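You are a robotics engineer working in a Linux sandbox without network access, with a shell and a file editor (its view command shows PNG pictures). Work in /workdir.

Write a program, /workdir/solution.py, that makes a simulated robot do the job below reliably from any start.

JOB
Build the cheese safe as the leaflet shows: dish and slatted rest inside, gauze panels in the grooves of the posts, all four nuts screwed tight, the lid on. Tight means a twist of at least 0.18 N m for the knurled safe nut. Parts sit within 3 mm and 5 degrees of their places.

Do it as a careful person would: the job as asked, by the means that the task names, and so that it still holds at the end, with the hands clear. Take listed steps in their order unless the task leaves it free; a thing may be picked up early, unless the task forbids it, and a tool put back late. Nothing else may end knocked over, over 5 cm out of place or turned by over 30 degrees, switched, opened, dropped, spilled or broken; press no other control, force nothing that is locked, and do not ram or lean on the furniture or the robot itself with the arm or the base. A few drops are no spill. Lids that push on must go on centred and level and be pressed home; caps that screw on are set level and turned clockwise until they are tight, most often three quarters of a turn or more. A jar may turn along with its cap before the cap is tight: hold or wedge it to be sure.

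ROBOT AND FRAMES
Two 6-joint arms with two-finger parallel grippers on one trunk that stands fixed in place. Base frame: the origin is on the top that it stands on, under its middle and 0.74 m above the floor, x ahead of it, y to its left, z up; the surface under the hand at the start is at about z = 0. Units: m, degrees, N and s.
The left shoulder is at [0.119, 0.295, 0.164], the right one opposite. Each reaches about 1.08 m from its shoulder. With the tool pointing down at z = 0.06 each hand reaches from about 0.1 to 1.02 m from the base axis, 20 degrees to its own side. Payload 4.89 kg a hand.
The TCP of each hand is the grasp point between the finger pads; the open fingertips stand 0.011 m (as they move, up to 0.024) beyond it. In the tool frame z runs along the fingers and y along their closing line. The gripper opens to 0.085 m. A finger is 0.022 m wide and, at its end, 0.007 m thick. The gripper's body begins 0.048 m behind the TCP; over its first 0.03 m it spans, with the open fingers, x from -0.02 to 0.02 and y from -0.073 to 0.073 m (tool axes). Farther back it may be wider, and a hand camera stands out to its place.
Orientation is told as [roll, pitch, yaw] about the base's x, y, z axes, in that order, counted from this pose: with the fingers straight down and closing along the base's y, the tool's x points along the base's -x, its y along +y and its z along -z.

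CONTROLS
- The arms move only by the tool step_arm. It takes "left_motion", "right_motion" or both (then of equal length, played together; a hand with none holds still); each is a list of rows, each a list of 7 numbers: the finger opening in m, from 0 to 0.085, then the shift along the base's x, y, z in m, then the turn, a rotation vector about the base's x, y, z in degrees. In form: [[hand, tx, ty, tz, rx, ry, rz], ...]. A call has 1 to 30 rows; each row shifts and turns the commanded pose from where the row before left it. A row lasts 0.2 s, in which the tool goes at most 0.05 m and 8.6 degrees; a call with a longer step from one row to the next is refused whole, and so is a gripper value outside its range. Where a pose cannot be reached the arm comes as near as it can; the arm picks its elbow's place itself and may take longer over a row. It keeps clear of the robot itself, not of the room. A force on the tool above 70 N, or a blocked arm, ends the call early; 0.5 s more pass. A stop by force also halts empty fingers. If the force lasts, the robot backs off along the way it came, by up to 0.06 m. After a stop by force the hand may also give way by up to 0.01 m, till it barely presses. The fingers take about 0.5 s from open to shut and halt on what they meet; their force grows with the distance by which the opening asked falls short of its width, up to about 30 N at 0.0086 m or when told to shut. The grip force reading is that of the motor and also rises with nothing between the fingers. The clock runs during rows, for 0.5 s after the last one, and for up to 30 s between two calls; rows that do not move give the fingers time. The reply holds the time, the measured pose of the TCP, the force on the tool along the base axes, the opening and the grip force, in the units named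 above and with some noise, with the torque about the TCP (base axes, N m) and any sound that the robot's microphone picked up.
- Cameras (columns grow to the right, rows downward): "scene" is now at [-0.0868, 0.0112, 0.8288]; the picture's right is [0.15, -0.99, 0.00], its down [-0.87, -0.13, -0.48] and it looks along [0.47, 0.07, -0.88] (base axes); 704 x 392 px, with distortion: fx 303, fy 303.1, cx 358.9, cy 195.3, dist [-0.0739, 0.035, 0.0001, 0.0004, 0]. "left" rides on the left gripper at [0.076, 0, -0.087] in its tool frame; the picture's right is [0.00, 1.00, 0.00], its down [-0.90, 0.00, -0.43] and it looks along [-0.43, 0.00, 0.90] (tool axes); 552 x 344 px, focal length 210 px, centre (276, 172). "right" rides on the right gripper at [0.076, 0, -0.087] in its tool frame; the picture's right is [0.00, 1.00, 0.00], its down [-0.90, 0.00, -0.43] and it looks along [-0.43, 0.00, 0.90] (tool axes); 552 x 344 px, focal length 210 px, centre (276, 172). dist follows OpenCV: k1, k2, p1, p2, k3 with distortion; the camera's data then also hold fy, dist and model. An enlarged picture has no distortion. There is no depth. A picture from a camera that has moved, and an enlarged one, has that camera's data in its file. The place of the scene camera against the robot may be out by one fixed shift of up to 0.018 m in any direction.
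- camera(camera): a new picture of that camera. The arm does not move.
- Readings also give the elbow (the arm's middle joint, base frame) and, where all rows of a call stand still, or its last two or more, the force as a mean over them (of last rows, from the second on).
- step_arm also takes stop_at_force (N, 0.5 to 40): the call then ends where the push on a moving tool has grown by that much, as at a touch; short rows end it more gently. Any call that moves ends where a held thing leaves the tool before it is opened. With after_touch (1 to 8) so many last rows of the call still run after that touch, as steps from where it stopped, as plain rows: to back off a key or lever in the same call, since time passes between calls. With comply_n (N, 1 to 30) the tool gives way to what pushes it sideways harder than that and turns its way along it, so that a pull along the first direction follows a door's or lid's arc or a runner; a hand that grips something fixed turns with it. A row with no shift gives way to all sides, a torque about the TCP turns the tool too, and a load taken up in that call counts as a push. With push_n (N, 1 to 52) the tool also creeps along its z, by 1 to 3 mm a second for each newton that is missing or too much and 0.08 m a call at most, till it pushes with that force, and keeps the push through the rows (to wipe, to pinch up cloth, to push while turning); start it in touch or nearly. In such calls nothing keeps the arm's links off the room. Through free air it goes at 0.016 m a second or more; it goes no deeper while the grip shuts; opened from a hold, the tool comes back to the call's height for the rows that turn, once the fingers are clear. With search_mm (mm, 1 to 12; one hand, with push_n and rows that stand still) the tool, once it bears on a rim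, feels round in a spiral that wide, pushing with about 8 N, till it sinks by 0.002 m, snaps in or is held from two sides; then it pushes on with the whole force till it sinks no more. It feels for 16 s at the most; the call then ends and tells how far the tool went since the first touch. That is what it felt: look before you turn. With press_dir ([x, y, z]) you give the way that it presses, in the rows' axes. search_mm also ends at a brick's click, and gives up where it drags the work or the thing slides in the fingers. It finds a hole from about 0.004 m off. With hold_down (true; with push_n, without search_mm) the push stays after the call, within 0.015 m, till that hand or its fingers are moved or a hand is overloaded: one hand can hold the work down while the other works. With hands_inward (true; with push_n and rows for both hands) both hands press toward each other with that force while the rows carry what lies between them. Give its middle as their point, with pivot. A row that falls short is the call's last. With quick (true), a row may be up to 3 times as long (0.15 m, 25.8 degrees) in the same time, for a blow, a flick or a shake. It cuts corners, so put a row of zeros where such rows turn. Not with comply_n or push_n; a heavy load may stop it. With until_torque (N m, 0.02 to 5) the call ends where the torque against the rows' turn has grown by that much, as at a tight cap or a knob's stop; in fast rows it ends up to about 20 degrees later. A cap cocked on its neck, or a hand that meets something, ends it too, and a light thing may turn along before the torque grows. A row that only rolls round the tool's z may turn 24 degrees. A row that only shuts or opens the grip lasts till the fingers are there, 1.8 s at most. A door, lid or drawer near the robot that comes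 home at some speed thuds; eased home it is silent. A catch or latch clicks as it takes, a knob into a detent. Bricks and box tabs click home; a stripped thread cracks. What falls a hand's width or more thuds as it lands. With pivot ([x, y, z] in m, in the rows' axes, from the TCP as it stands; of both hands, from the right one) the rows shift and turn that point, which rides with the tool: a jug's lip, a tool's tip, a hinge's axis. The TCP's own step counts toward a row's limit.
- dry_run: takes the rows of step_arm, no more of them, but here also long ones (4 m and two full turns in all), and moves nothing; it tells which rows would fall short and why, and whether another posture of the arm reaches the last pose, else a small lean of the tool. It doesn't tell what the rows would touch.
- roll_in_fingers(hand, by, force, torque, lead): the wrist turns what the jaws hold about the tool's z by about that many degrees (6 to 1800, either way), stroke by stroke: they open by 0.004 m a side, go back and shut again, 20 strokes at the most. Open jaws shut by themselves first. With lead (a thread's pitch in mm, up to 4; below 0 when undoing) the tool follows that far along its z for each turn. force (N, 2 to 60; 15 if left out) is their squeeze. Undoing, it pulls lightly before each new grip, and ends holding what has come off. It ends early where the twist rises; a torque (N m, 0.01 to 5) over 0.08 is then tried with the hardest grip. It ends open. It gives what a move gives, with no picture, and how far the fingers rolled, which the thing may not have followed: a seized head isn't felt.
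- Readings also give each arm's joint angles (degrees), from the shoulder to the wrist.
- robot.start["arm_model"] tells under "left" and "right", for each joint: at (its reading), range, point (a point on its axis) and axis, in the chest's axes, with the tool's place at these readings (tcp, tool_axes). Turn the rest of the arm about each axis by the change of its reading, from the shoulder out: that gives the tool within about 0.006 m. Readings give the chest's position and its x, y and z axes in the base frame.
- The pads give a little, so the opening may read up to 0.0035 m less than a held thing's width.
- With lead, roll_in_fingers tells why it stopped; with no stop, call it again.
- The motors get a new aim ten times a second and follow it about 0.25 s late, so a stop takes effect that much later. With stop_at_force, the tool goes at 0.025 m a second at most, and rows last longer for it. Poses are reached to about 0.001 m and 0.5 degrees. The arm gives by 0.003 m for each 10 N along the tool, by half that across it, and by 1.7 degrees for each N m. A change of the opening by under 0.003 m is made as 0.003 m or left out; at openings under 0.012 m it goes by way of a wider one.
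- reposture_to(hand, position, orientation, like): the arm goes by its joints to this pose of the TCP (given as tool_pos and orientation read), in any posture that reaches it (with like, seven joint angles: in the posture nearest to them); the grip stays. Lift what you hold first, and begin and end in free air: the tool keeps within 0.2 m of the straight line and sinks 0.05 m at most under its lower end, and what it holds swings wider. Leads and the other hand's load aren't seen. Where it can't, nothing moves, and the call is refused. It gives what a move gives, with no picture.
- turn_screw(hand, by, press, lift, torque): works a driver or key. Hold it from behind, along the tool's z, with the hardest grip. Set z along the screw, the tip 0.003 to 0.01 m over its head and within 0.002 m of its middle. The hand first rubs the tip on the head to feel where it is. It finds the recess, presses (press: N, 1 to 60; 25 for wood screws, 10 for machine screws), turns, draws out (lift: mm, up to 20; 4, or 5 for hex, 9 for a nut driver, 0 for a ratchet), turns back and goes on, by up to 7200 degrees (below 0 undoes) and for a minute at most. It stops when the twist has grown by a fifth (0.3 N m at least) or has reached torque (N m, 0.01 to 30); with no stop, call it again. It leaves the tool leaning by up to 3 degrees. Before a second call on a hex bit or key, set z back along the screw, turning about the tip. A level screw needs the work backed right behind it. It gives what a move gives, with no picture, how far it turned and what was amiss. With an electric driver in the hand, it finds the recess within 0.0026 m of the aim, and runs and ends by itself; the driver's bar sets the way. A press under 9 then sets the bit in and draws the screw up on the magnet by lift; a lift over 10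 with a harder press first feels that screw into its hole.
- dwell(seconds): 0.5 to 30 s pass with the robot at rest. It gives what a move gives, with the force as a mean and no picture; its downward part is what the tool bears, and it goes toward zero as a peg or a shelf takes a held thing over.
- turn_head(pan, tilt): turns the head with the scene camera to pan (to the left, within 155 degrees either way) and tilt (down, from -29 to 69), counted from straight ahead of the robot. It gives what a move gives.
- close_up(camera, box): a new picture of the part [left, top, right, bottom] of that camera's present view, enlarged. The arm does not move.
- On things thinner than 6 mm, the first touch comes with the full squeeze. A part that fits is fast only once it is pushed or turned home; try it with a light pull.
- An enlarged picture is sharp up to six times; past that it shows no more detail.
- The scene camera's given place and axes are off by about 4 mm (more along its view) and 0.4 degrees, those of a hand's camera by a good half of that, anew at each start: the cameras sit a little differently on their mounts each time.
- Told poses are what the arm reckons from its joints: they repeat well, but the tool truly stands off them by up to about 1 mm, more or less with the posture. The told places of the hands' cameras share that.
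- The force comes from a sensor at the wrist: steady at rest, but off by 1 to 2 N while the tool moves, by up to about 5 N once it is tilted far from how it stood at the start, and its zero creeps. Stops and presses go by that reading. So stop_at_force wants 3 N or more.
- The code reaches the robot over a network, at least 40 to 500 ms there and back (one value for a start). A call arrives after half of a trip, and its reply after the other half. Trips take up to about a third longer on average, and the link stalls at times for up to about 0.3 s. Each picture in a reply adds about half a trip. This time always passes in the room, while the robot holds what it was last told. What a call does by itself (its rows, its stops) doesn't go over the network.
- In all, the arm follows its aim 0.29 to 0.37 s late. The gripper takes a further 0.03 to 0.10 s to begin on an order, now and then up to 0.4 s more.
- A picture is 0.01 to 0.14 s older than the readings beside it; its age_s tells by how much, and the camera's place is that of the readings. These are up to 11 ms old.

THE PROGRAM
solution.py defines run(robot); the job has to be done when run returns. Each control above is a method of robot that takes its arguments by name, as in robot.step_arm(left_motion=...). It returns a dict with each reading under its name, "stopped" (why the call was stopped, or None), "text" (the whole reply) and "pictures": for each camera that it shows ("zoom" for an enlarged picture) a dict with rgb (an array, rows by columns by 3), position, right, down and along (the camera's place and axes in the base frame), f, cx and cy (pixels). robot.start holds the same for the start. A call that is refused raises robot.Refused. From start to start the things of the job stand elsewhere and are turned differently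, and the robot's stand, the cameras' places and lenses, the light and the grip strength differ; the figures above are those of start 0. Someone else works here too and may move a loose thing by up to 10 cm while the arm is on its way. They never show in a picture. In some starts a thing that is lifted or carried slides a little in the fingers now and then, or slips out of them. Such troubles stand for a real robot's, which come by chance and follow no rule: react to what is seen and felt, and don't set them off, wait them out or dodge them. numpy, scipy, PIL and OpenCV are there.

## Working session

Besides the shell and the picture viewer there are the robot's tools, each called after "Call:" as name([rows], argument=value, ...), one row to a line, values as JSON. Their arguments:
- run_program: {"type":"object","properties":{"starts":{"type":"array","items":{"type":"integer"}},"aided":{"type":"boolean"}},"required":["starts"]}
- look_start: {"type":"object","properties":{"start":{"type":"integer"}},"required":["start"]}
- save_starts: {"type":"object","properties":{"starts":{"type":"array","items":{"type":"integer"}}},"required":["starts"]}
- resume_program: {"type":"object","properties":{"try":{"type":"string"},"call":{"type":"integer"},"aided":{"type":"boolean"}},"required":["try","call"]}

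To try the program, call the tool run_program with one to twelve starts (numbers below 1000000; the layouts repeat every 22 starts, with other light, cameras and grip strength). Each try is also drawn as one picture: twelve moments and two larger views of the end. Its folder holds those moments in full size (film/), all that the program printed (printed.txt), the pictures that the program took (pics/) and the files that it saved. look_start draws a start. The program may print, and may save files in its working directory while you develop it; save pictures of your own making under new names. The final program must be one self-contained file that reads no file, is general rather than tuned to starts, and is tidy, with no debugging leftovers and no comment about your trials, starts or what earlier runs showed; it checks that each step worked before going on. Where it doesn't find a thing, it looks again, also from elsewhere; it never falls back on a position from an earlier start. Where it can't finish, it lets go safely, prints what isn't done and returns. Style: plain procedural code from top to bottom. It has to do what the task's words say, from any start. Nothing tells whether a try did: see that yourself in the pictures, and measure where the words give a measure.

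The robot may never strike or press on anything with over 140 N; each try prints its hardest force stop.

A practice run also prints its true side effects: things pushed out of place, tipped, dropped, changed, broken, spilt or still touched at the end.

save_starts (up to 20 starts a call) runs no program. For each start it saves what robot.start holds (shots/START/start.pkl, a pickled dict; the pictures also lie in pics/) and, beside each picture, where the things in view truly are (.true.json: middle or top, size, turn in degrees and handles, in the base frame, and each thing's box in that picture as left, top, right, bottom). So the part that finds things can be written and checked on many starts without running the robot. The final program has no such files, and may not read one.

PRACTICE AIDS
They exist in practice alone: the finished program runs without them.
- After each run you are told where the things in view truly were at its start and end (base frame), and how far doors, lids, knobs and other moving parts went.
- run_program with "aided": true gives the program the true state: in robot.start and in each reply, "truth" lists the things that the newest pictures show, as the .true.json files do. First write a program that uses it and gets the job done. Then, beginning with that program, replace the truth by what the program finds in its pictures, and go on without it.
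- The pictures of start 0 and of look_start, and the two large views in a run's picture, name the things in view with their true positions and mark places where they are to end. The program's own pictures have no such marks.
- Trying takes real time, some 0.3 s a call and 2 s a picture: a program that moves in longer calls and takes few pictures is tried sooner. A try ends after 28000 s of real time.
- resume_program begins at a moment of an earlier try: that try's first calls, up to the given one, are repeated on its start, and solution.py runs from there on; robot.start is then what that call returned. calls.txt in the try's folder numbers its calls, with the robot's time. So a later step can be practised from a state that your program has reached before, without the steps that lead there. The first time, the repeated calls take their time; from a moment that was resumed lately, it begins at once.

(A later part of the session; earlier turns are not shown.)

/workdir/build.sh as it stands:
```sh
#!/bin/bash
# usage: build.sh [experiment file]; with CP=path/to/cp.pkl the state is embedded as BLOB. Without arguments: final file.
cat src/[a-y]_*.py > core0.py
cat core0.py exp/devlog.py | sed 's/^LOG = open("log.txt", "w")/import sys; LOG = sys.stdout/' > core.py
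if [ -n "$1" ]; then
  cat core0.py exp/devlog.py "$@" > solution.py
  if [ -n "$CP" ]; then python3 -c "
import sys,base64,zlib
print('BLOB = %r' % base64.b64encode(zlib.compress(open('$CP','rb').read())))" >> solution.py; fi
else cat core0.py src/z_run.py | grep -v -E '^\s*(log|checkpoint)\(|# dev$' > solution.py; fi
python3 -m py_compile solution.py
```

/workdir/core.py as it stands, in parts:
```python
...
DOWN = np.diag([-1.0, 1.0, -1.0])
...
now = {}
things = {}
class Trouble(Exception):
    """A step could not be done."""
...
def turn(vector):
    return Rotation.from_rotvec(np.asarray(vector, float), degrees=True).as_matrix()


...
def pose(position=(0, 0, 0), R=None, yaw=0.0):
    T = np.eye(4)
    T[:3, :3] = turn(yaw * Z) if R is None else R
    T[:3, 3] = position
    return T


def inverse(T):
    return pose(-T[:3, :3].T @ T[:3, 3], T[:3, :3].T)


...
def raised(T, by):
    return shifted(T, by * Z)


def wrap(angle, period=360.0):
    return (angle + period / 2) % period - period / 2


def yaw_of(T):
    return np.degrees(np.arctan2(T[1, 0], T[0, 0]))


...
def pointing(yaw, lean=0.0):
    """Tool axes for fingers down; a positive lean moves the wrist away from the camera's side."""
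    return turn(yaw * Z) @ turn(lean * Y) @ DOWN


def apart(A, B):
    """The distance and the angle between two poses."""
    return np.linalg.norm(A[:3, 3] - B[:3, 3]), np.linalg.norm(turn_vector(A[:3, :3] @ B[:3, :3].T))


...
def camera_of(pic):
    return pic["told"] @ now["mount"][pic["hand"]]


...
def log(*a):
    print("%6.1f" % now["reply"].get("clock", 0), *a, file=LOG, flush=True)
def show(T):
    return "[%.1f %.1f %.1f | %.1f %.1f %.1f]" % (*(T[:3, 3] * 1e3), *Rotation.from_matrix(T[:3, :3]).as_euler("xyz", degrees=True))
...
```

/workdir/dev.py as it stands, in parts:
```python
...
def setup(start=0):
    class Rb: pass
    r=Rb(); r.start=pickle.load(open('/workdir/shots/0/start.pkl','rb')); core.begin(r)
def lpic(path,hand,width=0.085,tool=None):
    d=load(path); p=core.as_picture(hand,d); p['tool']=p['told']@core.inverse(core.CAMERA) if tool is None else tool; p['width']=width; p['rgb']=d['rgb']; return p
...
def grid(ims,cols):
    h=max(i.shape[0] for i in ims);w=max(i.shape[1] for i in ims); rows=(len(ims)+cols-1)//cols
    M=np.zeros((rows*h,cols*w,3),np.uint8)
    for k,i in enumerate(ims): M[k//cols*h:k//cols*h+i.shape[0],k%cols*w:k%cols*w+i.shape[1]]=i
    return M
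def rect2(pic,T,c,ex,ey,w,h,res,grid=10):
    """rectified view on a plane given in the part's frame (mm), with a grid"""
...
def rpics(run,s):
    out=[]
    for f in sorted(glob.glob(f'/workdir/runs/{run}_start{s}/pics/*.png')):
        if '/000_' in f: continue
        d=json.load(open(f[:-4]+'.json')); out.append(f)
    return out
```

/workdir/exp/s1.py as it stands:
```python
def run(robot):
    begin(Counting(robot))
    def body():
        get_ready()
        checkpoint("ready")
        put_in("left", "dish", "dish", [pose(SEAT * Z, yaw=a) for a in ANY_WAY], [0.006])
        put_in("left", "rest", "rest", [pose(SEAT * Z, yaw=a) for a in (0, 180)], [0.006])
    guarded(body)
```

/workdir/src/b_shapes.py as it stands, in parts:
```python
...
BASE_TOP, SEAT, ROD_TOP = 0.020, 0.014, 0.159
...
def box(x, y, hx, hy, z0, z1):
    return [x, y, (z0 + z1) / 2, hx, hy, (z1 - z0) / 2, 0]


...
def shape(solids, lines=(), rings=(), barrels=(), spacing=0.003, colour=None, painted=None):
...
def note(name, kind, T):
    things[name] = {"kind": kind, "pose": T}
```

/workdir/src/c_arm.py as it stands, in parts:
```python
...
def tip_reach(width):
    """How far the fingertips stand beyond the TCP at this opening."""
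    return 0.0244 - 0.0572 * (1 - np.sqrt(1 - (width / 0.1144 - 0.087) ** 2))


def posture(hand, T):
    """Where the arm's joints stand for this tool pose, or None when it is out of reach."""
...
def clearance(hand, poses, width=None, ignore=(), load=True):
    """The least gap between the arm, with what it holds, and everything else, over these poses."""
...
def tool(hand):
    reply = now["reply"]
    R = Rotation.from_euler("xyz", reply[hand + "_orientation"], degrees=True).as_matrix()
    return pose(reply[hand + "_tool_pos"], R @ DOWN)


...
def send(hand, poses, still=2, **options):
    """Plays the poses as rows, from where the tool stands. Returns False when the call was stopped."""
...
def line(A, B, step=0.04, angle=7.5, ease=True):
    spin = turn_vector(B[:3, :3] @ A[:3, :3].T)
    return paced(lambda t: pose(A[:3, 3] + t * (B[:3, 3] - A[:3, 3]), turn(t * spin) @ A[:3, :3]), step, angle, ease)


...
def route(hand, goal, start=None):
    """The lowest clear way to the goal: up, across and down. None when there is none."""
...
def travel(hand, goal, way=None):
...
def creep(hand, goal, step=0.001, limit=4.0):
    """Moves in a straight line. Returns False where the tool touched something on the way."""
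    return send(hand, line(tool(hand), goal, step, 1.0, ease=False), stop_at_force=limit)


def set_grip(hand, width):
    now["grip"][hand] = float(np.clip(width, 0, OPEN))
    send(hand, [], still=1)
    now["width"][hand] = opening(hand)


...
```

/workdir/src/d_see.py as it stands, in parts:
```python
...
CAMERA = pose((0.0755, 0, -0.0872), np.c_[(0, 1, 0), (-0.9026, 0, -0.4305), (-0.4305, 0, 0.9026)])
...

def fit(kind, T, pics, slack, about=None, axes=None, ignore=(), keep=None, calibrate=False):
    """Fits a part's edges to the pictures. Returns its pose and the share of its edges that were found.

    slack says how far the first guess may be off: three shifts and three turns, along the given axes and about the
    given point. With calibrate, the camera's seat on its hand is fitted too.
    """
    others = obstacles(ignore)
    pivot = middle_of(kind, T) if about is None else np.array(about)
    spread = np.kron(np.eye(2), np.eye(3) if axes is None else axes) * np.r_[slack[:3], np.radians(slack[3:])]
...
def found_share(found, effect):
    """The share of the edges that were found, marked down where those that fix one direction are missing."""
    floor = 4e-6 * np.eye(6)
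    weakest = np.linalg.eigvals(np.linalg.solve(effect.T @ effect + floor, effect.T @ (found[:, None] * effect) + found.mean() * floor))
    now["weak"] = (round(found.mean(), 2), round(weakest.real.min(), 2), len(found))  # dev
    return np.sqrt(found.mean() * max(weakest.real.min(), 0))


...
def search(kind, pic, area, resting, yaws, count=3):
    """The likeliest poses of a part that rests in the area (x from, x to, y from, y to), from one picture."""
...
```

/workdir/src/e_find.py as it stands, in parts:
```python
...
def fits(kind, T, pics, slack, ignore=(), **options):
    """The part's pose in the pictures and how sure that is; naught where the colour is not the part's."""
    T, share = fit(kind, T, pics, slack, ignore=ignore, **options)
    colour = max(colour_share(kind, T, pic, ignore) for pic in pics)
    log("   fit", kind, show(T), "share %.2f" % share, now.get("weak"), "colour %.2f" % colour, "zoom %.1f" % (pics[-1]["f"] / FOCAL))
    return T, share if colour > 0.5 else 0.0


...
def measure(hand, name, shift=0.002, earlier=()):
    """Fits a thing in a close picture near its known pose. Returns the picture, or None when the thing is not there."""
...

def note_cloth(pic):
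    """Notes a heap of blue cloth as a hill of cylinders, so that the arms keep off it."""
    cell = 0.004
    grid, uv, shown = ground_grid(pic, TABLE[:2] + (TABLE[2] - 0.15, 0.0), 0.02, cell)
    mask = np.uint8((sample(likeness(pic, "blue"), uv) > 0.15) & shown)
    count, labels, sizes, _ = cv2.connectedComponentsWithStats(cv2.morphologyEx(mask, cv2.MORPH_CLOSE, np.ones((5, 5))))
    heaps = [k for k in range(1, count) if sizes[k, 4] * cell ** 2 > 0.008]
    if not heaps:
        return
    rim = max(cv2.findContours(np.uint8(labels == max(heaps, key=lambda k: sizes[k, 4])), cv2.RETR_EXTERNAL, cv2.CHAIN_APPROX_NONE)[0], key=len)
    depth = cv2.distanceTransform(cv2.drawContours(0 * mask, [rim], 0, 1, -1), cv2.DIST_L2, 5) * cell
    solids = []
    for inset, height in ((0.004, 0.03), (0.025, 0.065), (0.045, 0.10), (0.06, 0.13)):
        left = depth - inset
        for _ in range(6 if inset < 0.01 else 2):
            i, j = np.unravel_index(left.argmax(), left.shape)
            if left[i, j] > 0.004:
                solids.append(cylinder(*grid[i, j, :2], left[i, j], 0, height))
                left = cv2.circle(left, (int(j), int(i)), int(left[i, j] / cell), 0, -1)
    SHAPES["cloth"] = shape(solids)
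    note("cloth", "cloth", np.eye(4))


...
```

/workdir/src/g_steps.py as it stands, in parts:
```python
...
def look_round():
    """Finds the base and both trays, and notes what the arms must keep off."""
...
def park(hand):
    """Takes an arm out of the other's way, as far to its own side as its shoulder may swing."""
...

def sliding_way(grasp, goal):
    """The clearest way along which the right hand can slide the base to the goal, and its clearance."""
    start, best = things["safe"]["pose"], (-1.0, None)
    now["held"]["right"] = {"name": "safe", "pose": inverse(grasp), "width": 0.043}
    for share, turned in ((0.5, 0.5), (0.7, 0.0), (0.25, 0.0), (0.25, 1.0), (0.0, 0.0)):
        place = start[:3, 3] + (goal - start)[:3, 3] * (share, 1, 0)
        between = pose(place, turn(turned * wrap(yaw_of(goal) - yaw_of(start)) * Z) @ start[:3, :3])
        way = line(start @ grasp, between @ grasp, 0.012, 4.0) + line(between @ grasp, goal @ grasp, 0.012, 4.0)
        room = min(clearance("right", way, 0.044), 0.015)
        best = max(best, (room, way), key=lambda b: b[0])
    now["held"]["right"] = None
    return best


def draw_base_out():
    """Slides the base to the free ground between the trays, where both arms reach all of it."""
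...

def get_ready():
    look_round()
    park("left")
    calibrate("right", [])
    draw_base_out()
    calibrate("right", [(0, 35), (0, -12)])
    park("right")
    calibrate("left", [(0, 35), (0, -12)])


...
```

```bash
cd /workdir && cut -c1-190 runs/010_start121/log.txt; echo; cut -c1-170 runs/010_start122/log.txt | tail -22
```

```text
   5.6    fit safe [194.1 -10.1 0.9 | 0.0 0.0 3.9] share 0.70 (np.float64(0.78), np.float64(0.63), 366) colour 1.00 zoom 1.0
   5.6    fit safe [194.2 -12.5 1.2 | -0.1 -0.0 -176.7] share 0.55 (np.float64(0.65), np.float64(0.46), 366) colour 1.00 zoom 1.0
   5.6    fit safe [193.7 -2.4 0.6 | -0.0 0.1 3.9] share 0.36 (np.float64(0.55), np.float64(0.24), 365) colour 1.00 zoom 1.0
   5.6    fit safe [194.3 -10.7 2.1 | 0.0 0.0 3.9] share 0.77 (np.float64(0.84), np.float64(0.71), 366) colour 0.99 zoom 2.3
   5.6    fit frame [385.9 -286.5 19.2 | -0.2 0.2 90.1] share 0.74 (np.float64(0.79), np.float64(0.7), 358) colour 1.00 zoom 1.0
   5.6    fit frame [195.9 -12.1 17.5 | 0.0 -0.1 3.9] share 0.41 (np.float64(0.5), np.float64(0.34), 244) colour 1.00 zoom 1.0
   5.6    fit frame [386.2 -286.6 18.9 | -0.1 0.2 89.9] share 0.74 (np.float64(0.78), np.float64(0.7), 358) colour 1.00 zoom 1.0
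   5.6    fit frame [385.9 -286.3 20.3 | -0.4 0.0 90.0] share 0.78 (np.float64(0.82), np.float64(0.75), 358) colour 1.00 zoom 3.9
   5.6    fit lid [242.7 -234.9 7.8 | -0.2 -0.2 90.0] share 0.77 (np.float64(0.83), np.float64(0.72), 167) colour 1.00 zoom 1.0
   5.6    fit lid [264.4 -232.7 8.7 | 0.2 0.4 90.8] share 0.36 (np.float64(0.49), np.float64(0.27), 123) colour 0.81 zoom 1.0
   5.6    fit lid [242.7 -221.2 8.1 | -0.2 0.1 89.9] share 0.22 (np.float64(0.47), np.float64(0.1), 167) colour 0.96 zoom 1.0
   5.6    fit lid [242.3 -234.3 9.1 | -0.4 -0.0 90.0] share 0.75 (np.float64(0.83), np.float64(0.68), 167) colour 0.96 zoom 4.6
   9.4    fit rack [329.7 400.5 -0.1 | -0.0 -0.1 0.1] share 0.26 (np.float64(0.33), np.float64(0.2), 1642) colour 0.83 zoom 1.0
   9.4    fit rack [329.6 386.1 0.1 | 0.1 -0.0 0.0] share 0.56 (np.float64(0.66), np.float64(0.47), 1737) colour 0.91 zoom 1.0
   9.4    fit rack [330.8 362.0 -1.4 | -0.0 -0.2 0.0] share 0.22 (np.float64(0.29), np.float64(0.16), 1741) colour 0.70 zoom 1.0
   9.4    fit rack [329.4 386.1 -0.2 | 0.1 -0.1 0.0] share 0.65 (np.float64(0.74), np.float64(0.57), 1741) colour 0.98 zoom 2.1
   9.4    fit rest [571.7 404.6 5.2 | -1.1 0.1 100.1] share 0.66 (np.float64(0.7), np.float64(0.62), 362) colour 0.99 zoom 1.0
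   9.4    fit rest [571.5 405.1 5.3 | -1.1 -0.3 100.1] share 0.64 (np.float64(0.7), np.float64(0.59), 362) colour 1.00 zoom 1.0
   9.4    fit rest [571.6 404.2 5.3 | -1.0 0.0 100.1] share 0.66 (np.float64(0.7), np.float64(0.62), 362) colour 0.99 zoom 1.0
   9.4    fit rest [570.5 404.4 7.1 | -0.2 -0.1 100.1] share 0.71 (np.float64(0.83), np.float64(0.6), 362) colour 0.99 zoom 5.0
   9.4    fit dish [601.7 250.3 6.7 | 7.9 17.4 1.2] share 0.62 (np.float64(0.66), np.float64(0.57), 132) colour 1.00 zoom 1.0
   9.4    fit dish [606.3 247.6 0.4 | 5.5 15.1 1.6] share 0.58 (np.float64(0.65), np.float64(0.51), 133) colour 1.00 zoom 1.0
   9.4    fit dish [577.6 217.3 4.4 | -0.2 -3.6 -0.0] share 0.08 (np.float64(0.23), np.float64(0.03), 132) colour 0.88 zoom 1.0
   9.4    fit dish [602.8 249.4 5.8 | 8.9 13.6 1.5] share 0.67 (np.float64(0.73), np.float64(0.61), 133) colour 1.00 zoom 5.0
  16.1    fit safe [191.9 -8.0 2.9 | 0.0 -0.0 3.8] share 0.77 (np.float64(0.84), np.float64(0.71), 411) colour 0.99 zoom 1.3
  20.6    fit safe [195.6 -11.7 3.4 | 0.1 -0.0 3.8] share 0.81 (np.float64(0.86), np.float64(0.77), 413) colour 0.97 zoom 1.2
  25.1    fit safe [196.4 -5.9 3.4 | 0.1 0.1 3.8] share 0.82 (np.float64(0.86), np.float64(0.77), 412) colour 1.00 zoom 1.2
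  25.1    fit safe [194.6 -8.5 3.4 | 0.1 0.1 3.9] share 0.80 (np.float64(0.84), np.float64(0.75), 1234) colour 1.00 zoom 1.2
  25.1 mount right [2.9 2.5 0.8 | 0.2 -0.0 -0.1] 3
  25.1 drag room 0.014646117572106872
  31.9    fit safe [194.8 -8.6 3.5 | 0.1 0.1 3.9] share 0.85 (np.float64(0.88), np.float64(0.82), 368) colour 0.99 zoom 1.2
  43.6 in slot [-41.9 0.4 34.9 | 179.9 0.1 -90.1] tool [153.0 -11.1 38.4 | 0.2 -0.2 93.8] F [0.0, 0.7, 1.1] T [-0.12, 0.0, 0.01] w 0.0444 g 0
  59.7    fit safe [410.3 50.7 3.8 | -0.0 0.3 89.5] share 0.82 (np.float64(0.85), np.float64(0.8), 368) colour 0.95 zoom 1.2
  68.3    fit safe [410.2 50.3 3.2 | -0.0 0.2 89.5] share 0.76 (np.float64(0.81), np.float64(0.72), 371) colour 0.97 zoom 1.2
  72.8    fit safe [410.4 50.4 3.3 | -0.0 0.1 89.4] share 0.76 (np.float64(0.8), np.float64(0.72), 407) colour 0.99 zoom 1.2
  77.3    fit safe [410.3 50.6 3.6 | 0.0 0.1 89.5] share 0.77 (np.float64(0.84), np.float64(0.71), 387) colour 0.97 zoom 1.3
  81.8    fit safe [409.9 50.2 3.8 | 0.0 0.0 89.4] share 0.79 (np.float64(0.83), np.float64(0.75), 411) colour 0.99 zoom 1.3
  81.8    fit safe [410.2 50.4 3.3 | 0.0 -0.1 89.5] share 0.77 (np.float64(0.82), np.float64(0.73), 1576) colour 1.00 zoom 1.3
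  81.8 mount right [3.0 2.5 1.0 | 0.2 -0.0 -0.1] 4
  90.7    fit safe [410.5 50.2 0.9 | 0.1 -0.1 89.4] share 0.79 (np.float64(0.83), np.float64(0.74), 409) colour 0.99 zoom 1.2
  95.2    fit safe [409.1 50.5 0.2 | 0.0 -0.1 89.4] share 0.77 (np.float64(0.81), np.float64(0.72), 409) colour 0.99 zoom 1.2
  99.7    fit safe [409.4 49.1 0.4 | 0.0 -0.1 89.4] share 0.73 (np.float64(0.8), np.float64(0.68), 411) colour 0.99 zoom 1.3
 104.4    fit safe [408.6 50.6 0.5 | 0.0 -0.1 89.4] share 0.80 (np.float64(0.84), np.float64(0.76), 397) colour 0.96 zoom 1.5
 107.1    fit safe [409.1 50.5 -0.0 | -0.0 -0.1 89.4] share 0.80 (np.float64(0.83), np.float64(0.77), 411) colour 1.00 zoom 1.3
 107.1    fit safe [409.6 49.9 0.7 | 0.0 -0.1 89.5] share 0.79 (np.float64(0.83), np.float64(0.75), 2036) colour 1.00 zoom 1.3
 107.1 mount left [-0.2 1.8 -0.1 | 0.1 0.0 -0.0] 5
 108.4 CHECKPOINT ready call 52
 108.4 plan dish cost 0.14 [0.0 0.0 30.6 | 0.0 0.0 0.0]
 113.0    fit dish [603.1 248.1 4.6 | 8.1 14.6 1.7] share 0.72 (np.float64(0.8), np.float64(0.65), 129) colour 0.91 zoom 3.7
 114.5    fit dish [603.4 248.3 4.5 | 7.9 14.6 1.7] share 0.69 (np.float64(0.78), np.float64(0.62), 129) colour 0.94 zoom 4.2
 116.9 STOP stopped in row 3 (left hand): the force on the tool changed by as much as was asked; the c tool [621.3 237.9 71.9 | 7.4 12.4 1.1] F [0.5, 0.0, -0.7] T [0.01, 0.08, 0.01] w 0.0584
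 116.9 at grasp dish [0.0 -1.2 -39.9 | 0.4 -2.3 0.3] tool [621.3 237.9 71.9 | 7.4 12.4 1.1] F [0.5, 0.0, -0.7] T [0.01, 0.08, 0.01] w 0.0584 g 0
 120.4    fit dish [603.5 247.7 3.1 | 6.4 13.0 -0.0] share 0.49 (np.float64(0.62), np.float64(0.38), 130) colour 1.00 zoom 1.4
 120.4    fit dish [506.6 236.5 3.9 | -0.6 0.5 0.0] share 0.08 (np.float64(0.22), np.float64(0.03), 130) colour 0.93 zoom 1.4
 120.4    fit dish [615.7 246.6 2.7 | 0.2 -16.6 0.4] share 0.22 (np.float64(0.38), np.float64(0.13), 129) colour 0.53 zoom 1.4
 120.4    fit dish [603.1 248.3 3.7 | 8.5 14.9 0.5] share 0.69 (np.float64(0.73), np.float64(0.65), 130) colour 0.98 zoom 5.0
 120.4 plan dish cost 0.13 [0.0 0.0 30.6 | 0.0 0.0 0.0]
 123.9    fit dish [603.0 248.3 4.5 | 7.6 14.7 0.5] share 0.69 (np.float64(0.77), np.float64(0.62), 129) colour 0.94 zoom 3.7
 126.4 STOP stopped in row 3 (left hand): the force on the tool changed by as much as was asked; the c tool [623.4 237.7 72.3 | 7.6 12.7 0.3] F [0.6, -0.4, -0.2] T [0.07, 0.05, 0.0] w 0.0584
 126.4 at grasp dish [-2.4 -1.4 -40.9 | -0.1 -2.0 -0.1] tool [623.4 237.7 72.3 | 7.6 12.7 0.3] F [0.6, -0.4, -0.2] T [0.07, 0.05, 0.0] w 0.0584 g 0
 129.9    fit dish [603.4 248.2 3.3 | 7.5 13.1 1.2] share 0.54 (np.float64(0.65), np.float64(0.44), 130) colour 1.00 zoom 1.4
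 129.9    fit dish [506.4 189.2 4.9 | -1.2 -7.0 0.4] share 0.05 (np.float64(0.12), np.float64(0.02), 131) colour 0.89 zoom 1.4
 129.9    fit dish [472.7 185.9 5.0 | -5.4 -6.8 -0.0] share 0.13 (np.float64(0.21), np.float64(0.08), 116) colour 0.81 zoom 1.4
 129.9    fit dish [603.0 248.7 4.0 | 9.2 14.6 1.6] share 0.70 (np.float64(0.74), np.float64(0.66), 131) colour 0.99 zoom 5.0
 129.9 plan dish cost 0.14 [0.0 0.0 30.6 | 0.0 0.0 0.0]
 133.4    fit dish [603.3 248.2 4.4 | 8.0 14.6 1.6] share 0.70 (np.float64(0.78), np.float64(0.62), 129) colour 0.94 zoom 3.7
 135.9 STOP stopped in row 3 (left hand): the force on the tool changed by as much as was asked; the c tool [623.3 237.8 72.2 | 7.9 12.6 1.3] F [0.1, 0.1, -0.1] T [0.02, 0.02, 0.03] w 0.0584
 135.9 at grasp dish [-2.0 -1.0 -40.8 | 0.0 -2.0 -0.0] tool [623.3 237.8 72.2 | 7.9 12.6 1.3] F [0.1, 0.1, -0.1] T [0.02, 0.02, 0.03] w 0.0584 g 0
 139.4    fit dish [603.5 248.2 3.3 | 7.3 13.0 0.3] share 0.54 (np.float64(0.66), np.float64(0.44), 130) colour 1.00 zoom 1.4
 139.4    fit dish [507.2 235.2 4.3 | -2.2 -2.4 0.1] share 0.05 (np.float64(0.15), np.float64(0.02), 130) colour 0.99 zoom 1.4
 139.4    fit dish [626.0 245.5 3.2 | 0.9 -4.5 0.2] share 0.04 (np.float64(0.11), np.float64(0.01), 108) colour 0.86 zoom 1.4
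 139.4    fit dish [603.0 248.6 3.7 | 8.9 14.8 0.6] share 0.70 (np.float64(0.74), np.float64(0.66), 131) colour 0.99 zoom 5.0
 139.4 Traceback (most recent call last):
  File "solution.py", line 1392, in guarded
    try: f()
         ~^^
  File "solution.py", line 1400, in body
    put_in("left", "dish", "dish", [pose(SEAT * Z, yaw=a) for a in ANY_WAY], [0.006])
    ~~~~~~^^^^^^^^^^^^^^^^^^^^^^^^^^^^^^^^^^^^^^^^^^^^^^^^^^^^^^^^^^^^^^^^^^^^^^^^^^^
  File "solution.py", line 1348, in put_in
    measure_held(hand)
    ~~~~~~~~~~~~^^^^^^
  File "solution.py", line 1140, in measure_held
    name = held["name"]
           ~~~~^^^^^^^^
TypeError: 'NoneType' object is not subscriptable


   8.6    fit dish [662.5 260.7 6.8 | -9.7 33.0 -5.8] share 0.39 (np.float64(0.45), np.float64(0.34), 133) colour 1.00 zoom 1.0
   8.6    fit dish [602.3 367.1 5.0 | 0.9 0.4 0.1] share 0.69 (np.float64(0.76), np.float64(0.61), 133) colour 0.94 zoom 5.0
  15.5    fit safe [168.7 72.1 -1.5 | 0.1 -0.0 77.4] share 0.75 (np.float64(0.81), np.float64(0.69), 412) colour 0.99 zoom 1.2
  20.1    fit safe [167.6 73.8 -1.6 | 0.2 -0.1 77.4] share 0.75 (np.float64(0.81), np.float64(0.7), 406) colour 0.97 zoom 1.2
  24.7    fit safe [166.1 72.2 -1.6 | 0.2 -0.0 77.4] share 0.73 (np.float64(0.8), np.float64(0.68), 412) colour 1.00 zoom 1.3
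  24.7    fit safe [167.5 72.7 -1.6 | 0.2 -0.0 77.4] share 0.75 (np.float64(0.8), np.float64(0.7), 1230) colour 1.00 zoom 1.3
  24.7 mount right [0.6 -1.1 -0.7 | -0.0 -0.2 -0.1] 3
  24.7 drag room -0.014222983015173682
  24.7 Traceback (most recent call last):
  File "solution.py", line 1392, in guarded
    try: f()
         ~^^
  File "solution.py", line 1398, in body
    get_ready()
    ~~~~~~~~~^^
  File "solution.py", line 1331, in get_ready
    draw_base_out()
    ~~~~~~~~~~~~~^^
  File "solution.py", line 1304, in draw_base_out
    raise Trouble("there is no room to slide the base out")
<run_path>.Trouble: there is no room to slide the base out
```

```bash
cd /workdir && sed -n 52,62p runs/010_start121/calls.txt | cut -c1-200; ls runs/010_start121/film
```

```text
52 108.4 s dwell
53 109.7 s step_arm
54 113.0 s step_arm
55 113.1 s close_up
56 114.5 s step_arm
57 114.5 s close_up
58 115.7 s step_arm
59 116.9 s step_arm
60 118.2 s step_arm
61 120.4 s step_arm
62 120.5 s close_up
00_0s.png
01_11s.png
02_25s.png
03_32s.png
04_45s.png
05_60s.png
06_73s.png
07_91s.png
08_107s.png
09_113s.png
10_128s.png
11_140s.png
```

View /workdir/runs/010_start121/film.png

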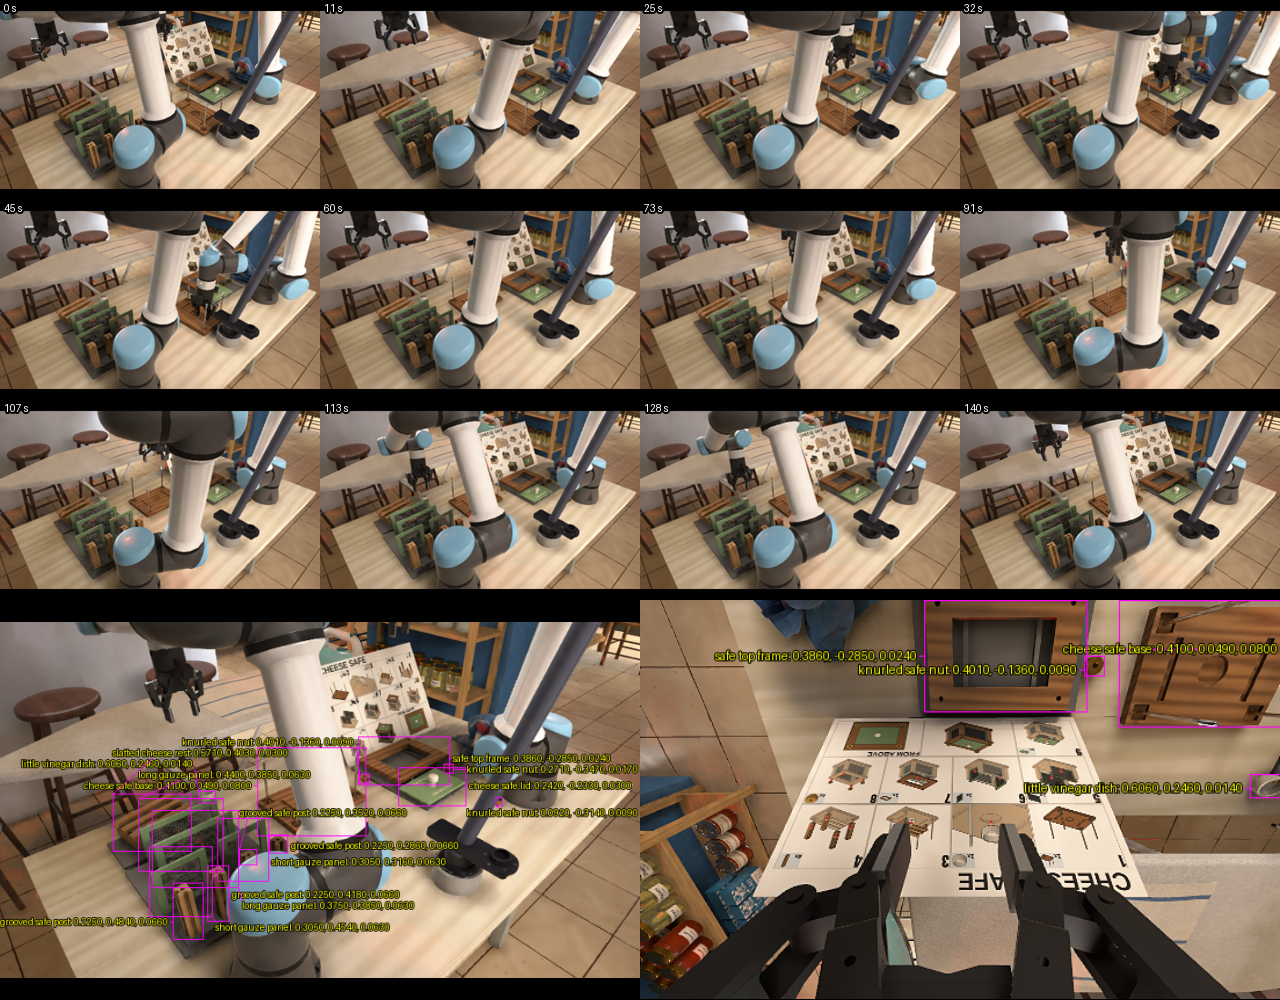

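```bash
cd /workdir && cat > t9.py <<'E'
from dev import *
from core import *
setup(); 
ims=[]
for s,o in ((117,(.38,.1)),(110,(.33,.05))):
  F=rpics('009',s); P=[lpic(F[0],'left'),lpic(F[1],'right'),lpic(f'runs/009_start{s}/pics/000_left.png','left')]
  for p in P: ims.append(rect2(p,pose((*o,0)),(400,100,130),Y,X,1100,400,2,50)); print(camera_of(p)[:3,3].round(2))
cv2.imwrite('v/a.png',grid([ims[k] for k in (0,3,1,4,2,5)],2))
E
python3 t9.py
```

```text
[0.37 0.44 0.49]
[ 0.27 -0.15  0.49]
[0.35 0.43 0.37]
[0.37 0.46 0.49]
[ 0.26 -0.14  0.49]
[0.46 0.51 0.39]
```

View /workdir/v/a.png

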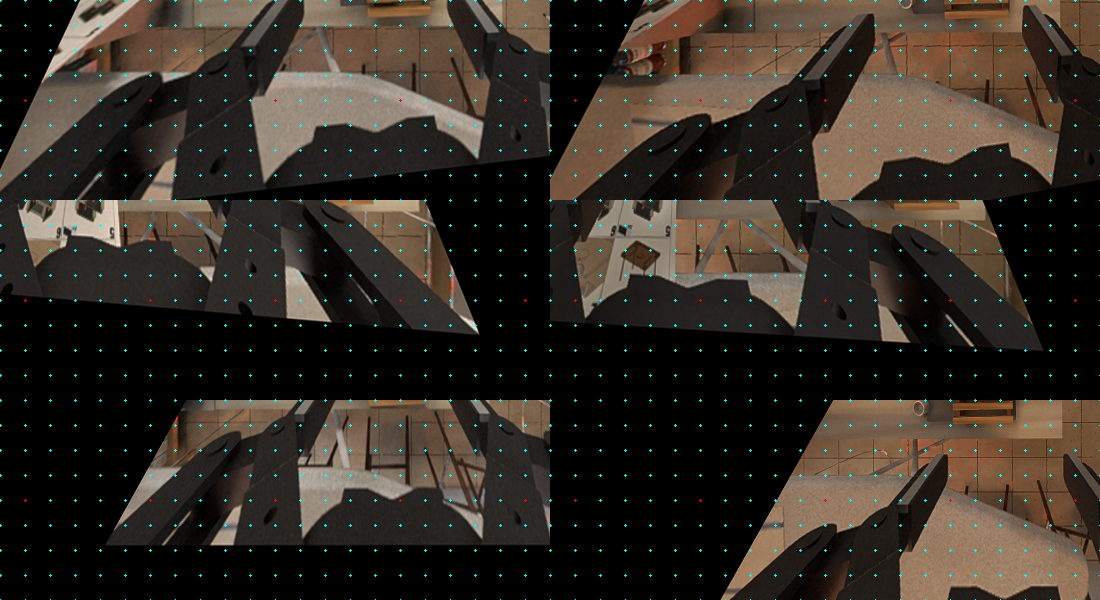

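```bash
cd /workdir && cat > ed.py <<'E'
def sub(f,a,b,n=1):
    p='/workdir/src/'+f; s=open(p).read()
    assert s.count(a)>=1,(f,a[:60],s.count(a))
    assert n!=1 or s.count(a)==1,(f,a[:60],s.count(a))
    open(p,'w').write(s.replace(a,b))
def func(f,name,new):
    """replace a top-level function"""
    import re
    p='/workdir/src/'+f; s=open(p).read()
    a=s.index('def '+name+'('); m=re.search(r'\n\n\n(?=\S)|\n*\Z',s[a:])
    b=a+m.start()
    if new.strip(): s=s[:a]+new.strip('\n')+s[b:]
    else: s=s[:a]+s[b:].lstrip('\n')
    open(p,'w').write(s)
E
python3 - <<'E'
from ed import *
sub('b_shapes.py','''    "mast":''','''    "beyond": shape([box(0.25, 0, 0.25, 0.6, -0.1, 0.155)]),
    "mast":''')
sub('g_steps.py','''    note_cloth(pic)
''','''    note("furniture", "beyond", pose(tray + (0.335, 0.2, 0)))
    note_cloth(pic)
''')
sub('d_see.py','''(round(found.mean(), 2), round(weakest.real.min(), 2), len(found))''','''"%.2f %.2f %d" % (found.mean(), weakest.real.min(), len(found))''')
func('e_find.py','calibrate','''
def calibrate(hand):
    """Finds how the camera sits on its hand, from views of the base with the hand rolled, and from a touch on it."""
    above, pics = things["safe"]["pose"][:3, 3] + 0.25 * Z, []
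    pan = posture(hand, pose(above, DOWN))["pan"]
    for roll in (-120, 120, 0):
        T = pose(above, pointing(pan + roll))
        way = route(hand, T)
        if way:
            travel(hand, T, way)
            pics.append(measure(hand, "safe", 0.003))
    if len(pics) < 2 or None in pics:
        raise Trouble("the %s camera has no good view of the base" % hand)
    base, _ = fits("safe", things["safe"]["pose"], pics, (0.003, 0.003, 0.002, 0.1, 0.1, 1.0), ["safe"], calibrate=True)
    things["safe"]["pose"] = base
    touches = [base @ pose((0.042 * side, 0, BASE_TOP + tip_reach(0)), pointing(yaw)) for side in (1, -1) for yaw in (90, -90)]
    touch = max(touches, key=lambda T: min(clearance(hand, [raised(T, h) for h in (0.01, 0.08, 0.15)], 0.0), 0.012) - apart(T, tool(hand))[1] / 1e5)
    set_grip(hand, 0.0)
    travel(hand, raised(touch, 0.012))
    if creep(hand, raised(touch, -0.008)):
        raise Trouble("the %s hand did not feel the base" % hand)
    error = tool(hand)[2, 3] - touch[2, 3]
    send(hand, line(tool(hand), raised(touch, 0.15), 0.03), still=0)
    if abs(error) > 0.007:
        raise Trouble("the %s hand felt the base at a wrong height" % hand)
    things["safe"]["pose"] = raised(base, error)
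    now["mount"][hand] = inverse(CAMERA) @ pose(-error * Z) @ CAMERA @ now["mount"][hand]
    log("mount", hand, show(now["mount"][hand]), len(pics), "touch error %.1f" % (error * 1e3), show(things["safe"]["pose"]))
''')
func('g_steps.py','get_ready','''
def get_ready():
    look_round()
    park("left")
    calibrate("right")
    draw_base_out()
    park("right")
    calibrate("left")
''')
func('g_steps.py','sliding_way','''
def sliding_way(grasp, goal):
    """The clearest way along which the right hand can slide the base to the goal, and how much room it has."""
    start, best = things["safe"]["pose"], (-1.0, None)
    now["held"]["right"] = {"name": "safe", "pose": inverse(grasp), "width": 0.043}
    for share, turned in ((0.5, 0.5), (0.7, 0.0), (0.25, 0.0), (0.25, 1.0), (0.0, 0.0)):
        place = start[:3, 3] + (goal - start)[:3, 3] * (share, 1, 0)
        between = pose(place, turn(turned * wrap(yaw_of(goal) - yaw_of(start)) * Z) @ start[:3, :3])
        way = line(start @ grasp, between @ grasp, 0.012, 4.0) + line(between @ grasp, goal @ grasp, 0.012, 4.0)
        rooms = np.minimum([clearance("right", [T], 0.044) for T in [start @ grasp] + way], 0.015)
        best = max(best, (rooms.min() - min(rooms[0], 0) + 0.1 * rooms.mean(), way), key=lambda b: b[0])
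    now["held"]["right"] = None
    return best
''')
E
./build.sh exp/s1.py; cat > lg.sh <<'E'
#!/bin/bash
# lg.sh run start [from-pattern] : log without the fit lines
grep -v '   fit ' runs/$1_start$2/log.txt | sed -e 's/stopped in row/row/; s/the force on the tool changed by as much as was asked; the c[a-z]*/touch/' | awk -v p="$3" 'p==""||f||$0~p{f=1;print}' | cut -c1-${W:-200}
E
chmod +x lg.sh
```

```text
(no output)
```

Call:
run_program(starts=[121,122])

```text
start 121: the program ran to its end; ended at 128 s after 63 calls; force stops 0; side effects: cs dish is still touched; picture: runs/011_start121/film.png
truly, at the start (base frame, m): cheese safe base middle [0.194, -0.01, 0.08], turned -176.0 degrees; grooved safe post middle [0.225, 0.484, 0.066], turned 90.0 degrees; grooved safe post middle [0.225, 0.418, 0.066], turned 90.0 degrees; grooved safe post middle [0.225, 0.352, 0.066], turned 90.0 degrees; grooved safe post middle [0.225, 0.286, 0.066], turned 90.0 degrees; long gauze panel middle [0.375, 0.385, 0.063], turned -90.0 degrees; long gauze panel middle [0.44, 0.385, 0.063], turned -90.0 degrees; short gauze panel middle [0.305, 0.454, 0.063], turned -90.0 degrees; short gauze panel middle [0.305, 0.316, 0.063], turned -90.0 degrees; little vinegar dish middle [0.606, 0.246, 0.014], turned -132.0 degrees; slatted cheese rest middle [0.571, 0.403, 0.03], turned 100.0 degrees; safe top frame middle [0.386, -0.285, 0.024], turned -90.0 degrees; cheese safe lid middle [0.242, -0.233, 0.03], turned -90.0 degrees; knurled safe nut middle [0.092, -0.314, 0.009], turned 161.0 degrees; knurled safe nut middle [0.401, -0.136, 0.009], turned 173.0 degrees; knurled safe nut middle [0.271, -0.347, 0.017], turned -90.0 degrees
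truly, at the end (base frame, m): cheese safe base middle [0.411, 0.048, 0.08], turned -90.0 degrees; grooved safe post middle [0.225, 0.484, 0.066], turned 90.0 degrees; grooved safe post middle [0.225, 0.418, 0.066], turned 90.0 degrees; grooved safe post middle [0.225, 0.352, 0.066], turned 90.0 degrees; grooved safe post middle [0.225, 0.286, 0.066], turned 90.0 degrees; long gauze panel middle [0.375, 0.385, 0.063], turned -90.0 degrees; long gauze panel middle [0.44, 0.385, 0.063], turned -90.0 degrees; short gauze panel middle [0.305, 0.454, 0.063], turned -90.0 degrees; short gauze panel middle [0.305, 0.316, 0.063], turned -90.0 degrees; little vinegar dish middle [0.568, 0.157, 0.045], turned -93.0 degrees; slatted cheese rest middle [0.571, 0.403, 0.03], turned 100.0 degrees; safe top frame middle [0.386, -0.285, 0.024], turned -90.0 degrees; cheese safe lid middle [0.242, -0.233, 0.03], turned -90.0 degrees; knurled safe nut middle [0.092, -0.314, 0.009], turned 161.0 degrees; knurled safe nut middle [0.401, -0.136, 0.009], turned 173.0 degrees; knurled safe nut middle [0.271, -0.347, 0.017], turned -90.0 degrees
FAILED TypeError('list indices must be integers or slices, not numpy.bool')

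start 122: the program ran to its end; ended at 113 s after 56 calls; force stops 0; side effects: none; picture: runs/011_start122/film.png
truly, at the start (base frame, m): cheese safe base middle [0.167, 0.071, 0.08], turned -102.0 degrees; grooved safe post middle [0.225, 0.534, 0.066], turned 90.0 degrees; grooved safe post middle [0.225, 0.468, 0.066], turned 90.0 degrees; grooved safe post middle [0.225, 0.402, 0.066], turned 90.0 degrees; grooved safe post middle [0.225, 0.336, 0.066], turned 90.0 degrees; long gauze panel middle [0.375, 0.435, 0.063], turned -90.0 degrees; long gauze panel middle [0.44, 0.435, 0.063], turned -90.0 degrees; short gauze panel middle [0.305, 0.504, 0.063], turned -90.0 degrees; short gauze panel middle [0.305, 0.366, 0.063], turned -90.0 degrees; little vinegar dish middle [0.6, 0.366, 0.018], turned 94.0 degrees; slatted cheese rest middle [0.554, 0.484, 0.03], turned -92.0 degrees; safe top frame middle [0.386, -0.235, 0.024], turned -90.0 degrees; cheese safe lid middle [0.242, -0.183, 0.03], turned -90.0 degrees; knurled safe nut middle [0.117, -0.251, 0.009], turned 101.0 degrees; knurled safe nut middle [0.225, -0.342, 0.017], turned -102.0 degrees; knurled safe nut middle [0.271, -0.297, 0.017], turned -90.0 degrees
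truly, at the end (base frame, m): cheese safe base middle [0.167, 0.072, 0.08], turned -102.0 degrees; grooved safe post middle [0.225, 0.534, 0.066], turned 90.0 degrees; grooved safe post middle [0.225, 0.468, 0.066], turned 90.0 degrees; grooved safe post middle [0.225, 0.402, 0.066], turned 90.0 degrees; grooved safe post middle [0.225, 0.336, 0.066], turned 90.0 degrees; long gauze panel middle [0.375, 0.435, 0.063], turned -90.0 degrees; long gauze panel middle [0.44, 0.435, 0.063], turned -90.0 degrees; short gauze panel middle [0.305, 0.504, 0.063], turned -90.0 degrees; short gauze panel middle [0.305, 0.366, 0.063], turned -90.0 degrees; little vinegar dish middle [0.6, 0.366, 0.018], turned 94.0 degrees; slatted cheese rest middle [0.554, 0.484, 0.03], turned -92.0 degrees; safe top frame middle [0.386, -0.235, 0.024], turned -90.0 degrees; cheese safe lid middle [0.242, -0.183, 0.03], turned -90.0 degrees; knurled safe nut middle [0.117, -0.251, 0.009], turned 101.0 degrees; knurled safe nut middle [0.225, -0.342, 0.017], turned -102.0 degrees; knurled safe nut middle [0.271, -0.297, 0.017], turned -90.0 degrees
FAILED Trouble('the base could not be slid out')
```

```bash
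cd /workdir && ./lg.sh 011 121; ./lg.sh 011 122
```

```text
  37.5 STOP row 18 (right hand): the force on the tool changed by as much as was asked; the tool [236.5 -5.2 45.4 | 0.1 -0.1 93.7] F [0.6, 0.6, 1.2] T [-0.06, 0.1, 0.03] w 0.0000 g 17
  39.7 mount right [2.7 1.6 2.5 | 0.2 0.0 -0.0] 3 touch error -1.8 [194.6 -8.4 1.3 | 0.1 0.1 3.9]
  39.7 drag room 0.01614641576220298
  56.8 STOP row 15 (right hand): the force on the tool changed by as much as was asked; the tool [153.2 -11.4 39.1 | 0.0 -0.2 94.2] F [0.8, 1.1, 2.2] T [-0.13, 0.1, -0.01] w 0.0444 g 0
  56.8 in slot [-41.5 0.2 37.7 | -179.9 0.1 -89.7] tool [153.2 -11.4 39.1 | 0.0 -0.2 94.2] F [0.8, 1.1, 2.2] T [-0.13, 0.1, -0.01] w 0.0444 g 0
 104.9 STOP row 15 (left hand): the force on the tool changed by as much as was asked; the  tool [409.4 6.7 44.8 | -0.1 0.1 -0.5] F [-0.4, 0.6, 0.7] T [-0.12, -0.08, -0.01] w 0.0000 g 19
 106.8 mount left [-0.3 1.8 -0.0 | 0.1 -0.0 0.0] 3 touch error 0.6 [410.4 49.0 0.6 | 0.1 -0.0 89.6]
 107.8 CHECKPOINT ready call 49
 107.8 plan dish cost 0.86 [-9.3 0.0 32.0 | 0.0 -28.0 0.0]
 115.0 plan dish cost 0.14 [0.0 0.0 30.6 | 0.0 0.0 -20.0]
 123.7 at grasp dish [0.1 0.5 -0.2 | -0.0 -0.1 -0.2] tool [567.6 156.6 30.2 | -0.3 1.8 -19.8] F [0.0, 0.1, -0.4] T [-0.02, -0.01, 0.02] w 0.0580 g 0
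 125.5 closed tool [567.7 156.6 30.2 | -0.3 1.8 -19.8] F [0.0, 0.3, -0.2] T [-0.05, 0.0, 0.01] w 0.0408 g 23
 128.2 Traceback (most recent call last):
  File "solution.py", line 1402, in guarded
    try: f()
         ~^^
  File "solution.py", line 1410, in body
    put_in("left", "dish", "dish", [pose(SEAT * Z, yaw=a) for a in ANY_WAY], [0.006])
    ~~~~~~^^^^^^^^^^^^^^^^^^^^^^^^^^^^^^^^^^^^^^^^^^^^^^^^^^^^^^^^^^^^^^^^^^^^^^^^^^^
  File "solution.py", line 1358, in put_in
    measure_held(hand)
    ~~~~~~~~~~~~^^^^^^
  File "solution.py", line 1159, in measure_held
    part, share = tries[tries[1][1] > tries[0][1] + 0.04]
                  ~~~~~^^^^^^^^^^^^^^^^^^^^^^^^^^^^^^^^^^
TypeError: list indices must be integers or slices, not numpy.bool

  38.5 STOP row 12 (right hand): the force on the tool changed by as much as was asked; the tool [176.7 113.0 44.8 | 0.1 0.3 -12.4] F [0.0, 0.2, 1.1] T [-0.02, -0.03, 0.0] w 0.0000 g 21
  40.4 mount right [0.7 -0.2 -2.8 | 0.0 -0.2 -0.1] 3 touch error 2.2 [167.5 72.6 0.6 | 0.2 -0.0 77.4]
  40.4 drag room 0.00021471647711244135
  55.5 STOP row 10 (right hand): the force on the tool changed by as much as was asked; the tool [176.6 113.7 42.4 | -0.3 0.1 -12.4] F [0.0, -0.2, 1.4] T [-0.11, -0.01, 0.0] w 0.0441 g 0
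  55.5 in slot [42.2 0.1 41.9 | -179.6 0.0 90.2] tool [176.6 113.7 42.4 | -0.3 0.1 -12.4] F [0.0, -0.2, 1.4] T [-0.11, -0.01, 0.0] w 0.0441 g 0
  58.5 drag room 0.00022503841555049375
  74.0 STOP row 11 (right hand): the force on the tool changed by as much as was asked; the tool [159.4 31.8 40.8 | -0.1 0.2 -12.4] F [-0.6, -0.1, -0.1] T [-0.07, -0.08, 0.0] w 0.0435 g 1
  74.0 in slot [-41.6 -0.6 40.4 | -179.8 -0.1 90.1] tool [159.4 31.8 40.8 | -0.1 0.2 -12.4] F [-0.6, -0.1, -0.1] T [-0.07, -0.08, 0.0] w 0.0435 g 1
  77.0 drag room 0.0002238778006956666
  92.1 STOP row 10 (right hand): the force on the tool changed by as much as was asked; the tool [158.7 32.0 42.4 | 0.2 0.4 -12.8] F [-0.1, 0.6, 0.9] T [-0.07, -0.02, -0.01] w 0.0435 g 0
  92.1 in slot [-41.4 0.0 41.9 | 179.9 -0.3 89.8] tool [158.7 32.0 42.4 | 0.2 0.4 -12.8] F [-0.1, 0.6, 0.9] T [-0.07, -0.02, -0.01] w 0.0435 g 0
  95.1 drag room 0.0002202428197439078
 110.0 STOP row 7 (right hand): the force on the tool changed by as much as was asked; the  tool [176.4 114.0 42.7 | -0.1 0.0 -12.3] F [-0.6, 0.4, 0.9] T [-0.11, -0.1, 0.01] w 0.0441 g 0
 110.0 in slot [42.3 0.4 42.3 | -179.8 0.1 90.3] tool [176.4 114.0 42.7 | -0.1 0.0 -12.3] F [-0.6, 0.4, 0.9] T [-0.11, -0.1, 0.01] w 0.0441 g 0
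 113.0 Traceback (most recent call last):
  File "solution.py", line 1402, in guarded
    try: f()
         ~^^
  File "solution.py", line 1408, in body
    get_ready()
    ~~~~~~~~~^^
  File "solution.py", line 1342, in get_ready
    draw_base_out()
    ~~~~~~~~~~~~~^^
  File "solution.py", line 1335, in draw_base_out
    raise Trouble("the base could not be slid out")
<run_path>.Trouble: the base could not be slid out
```

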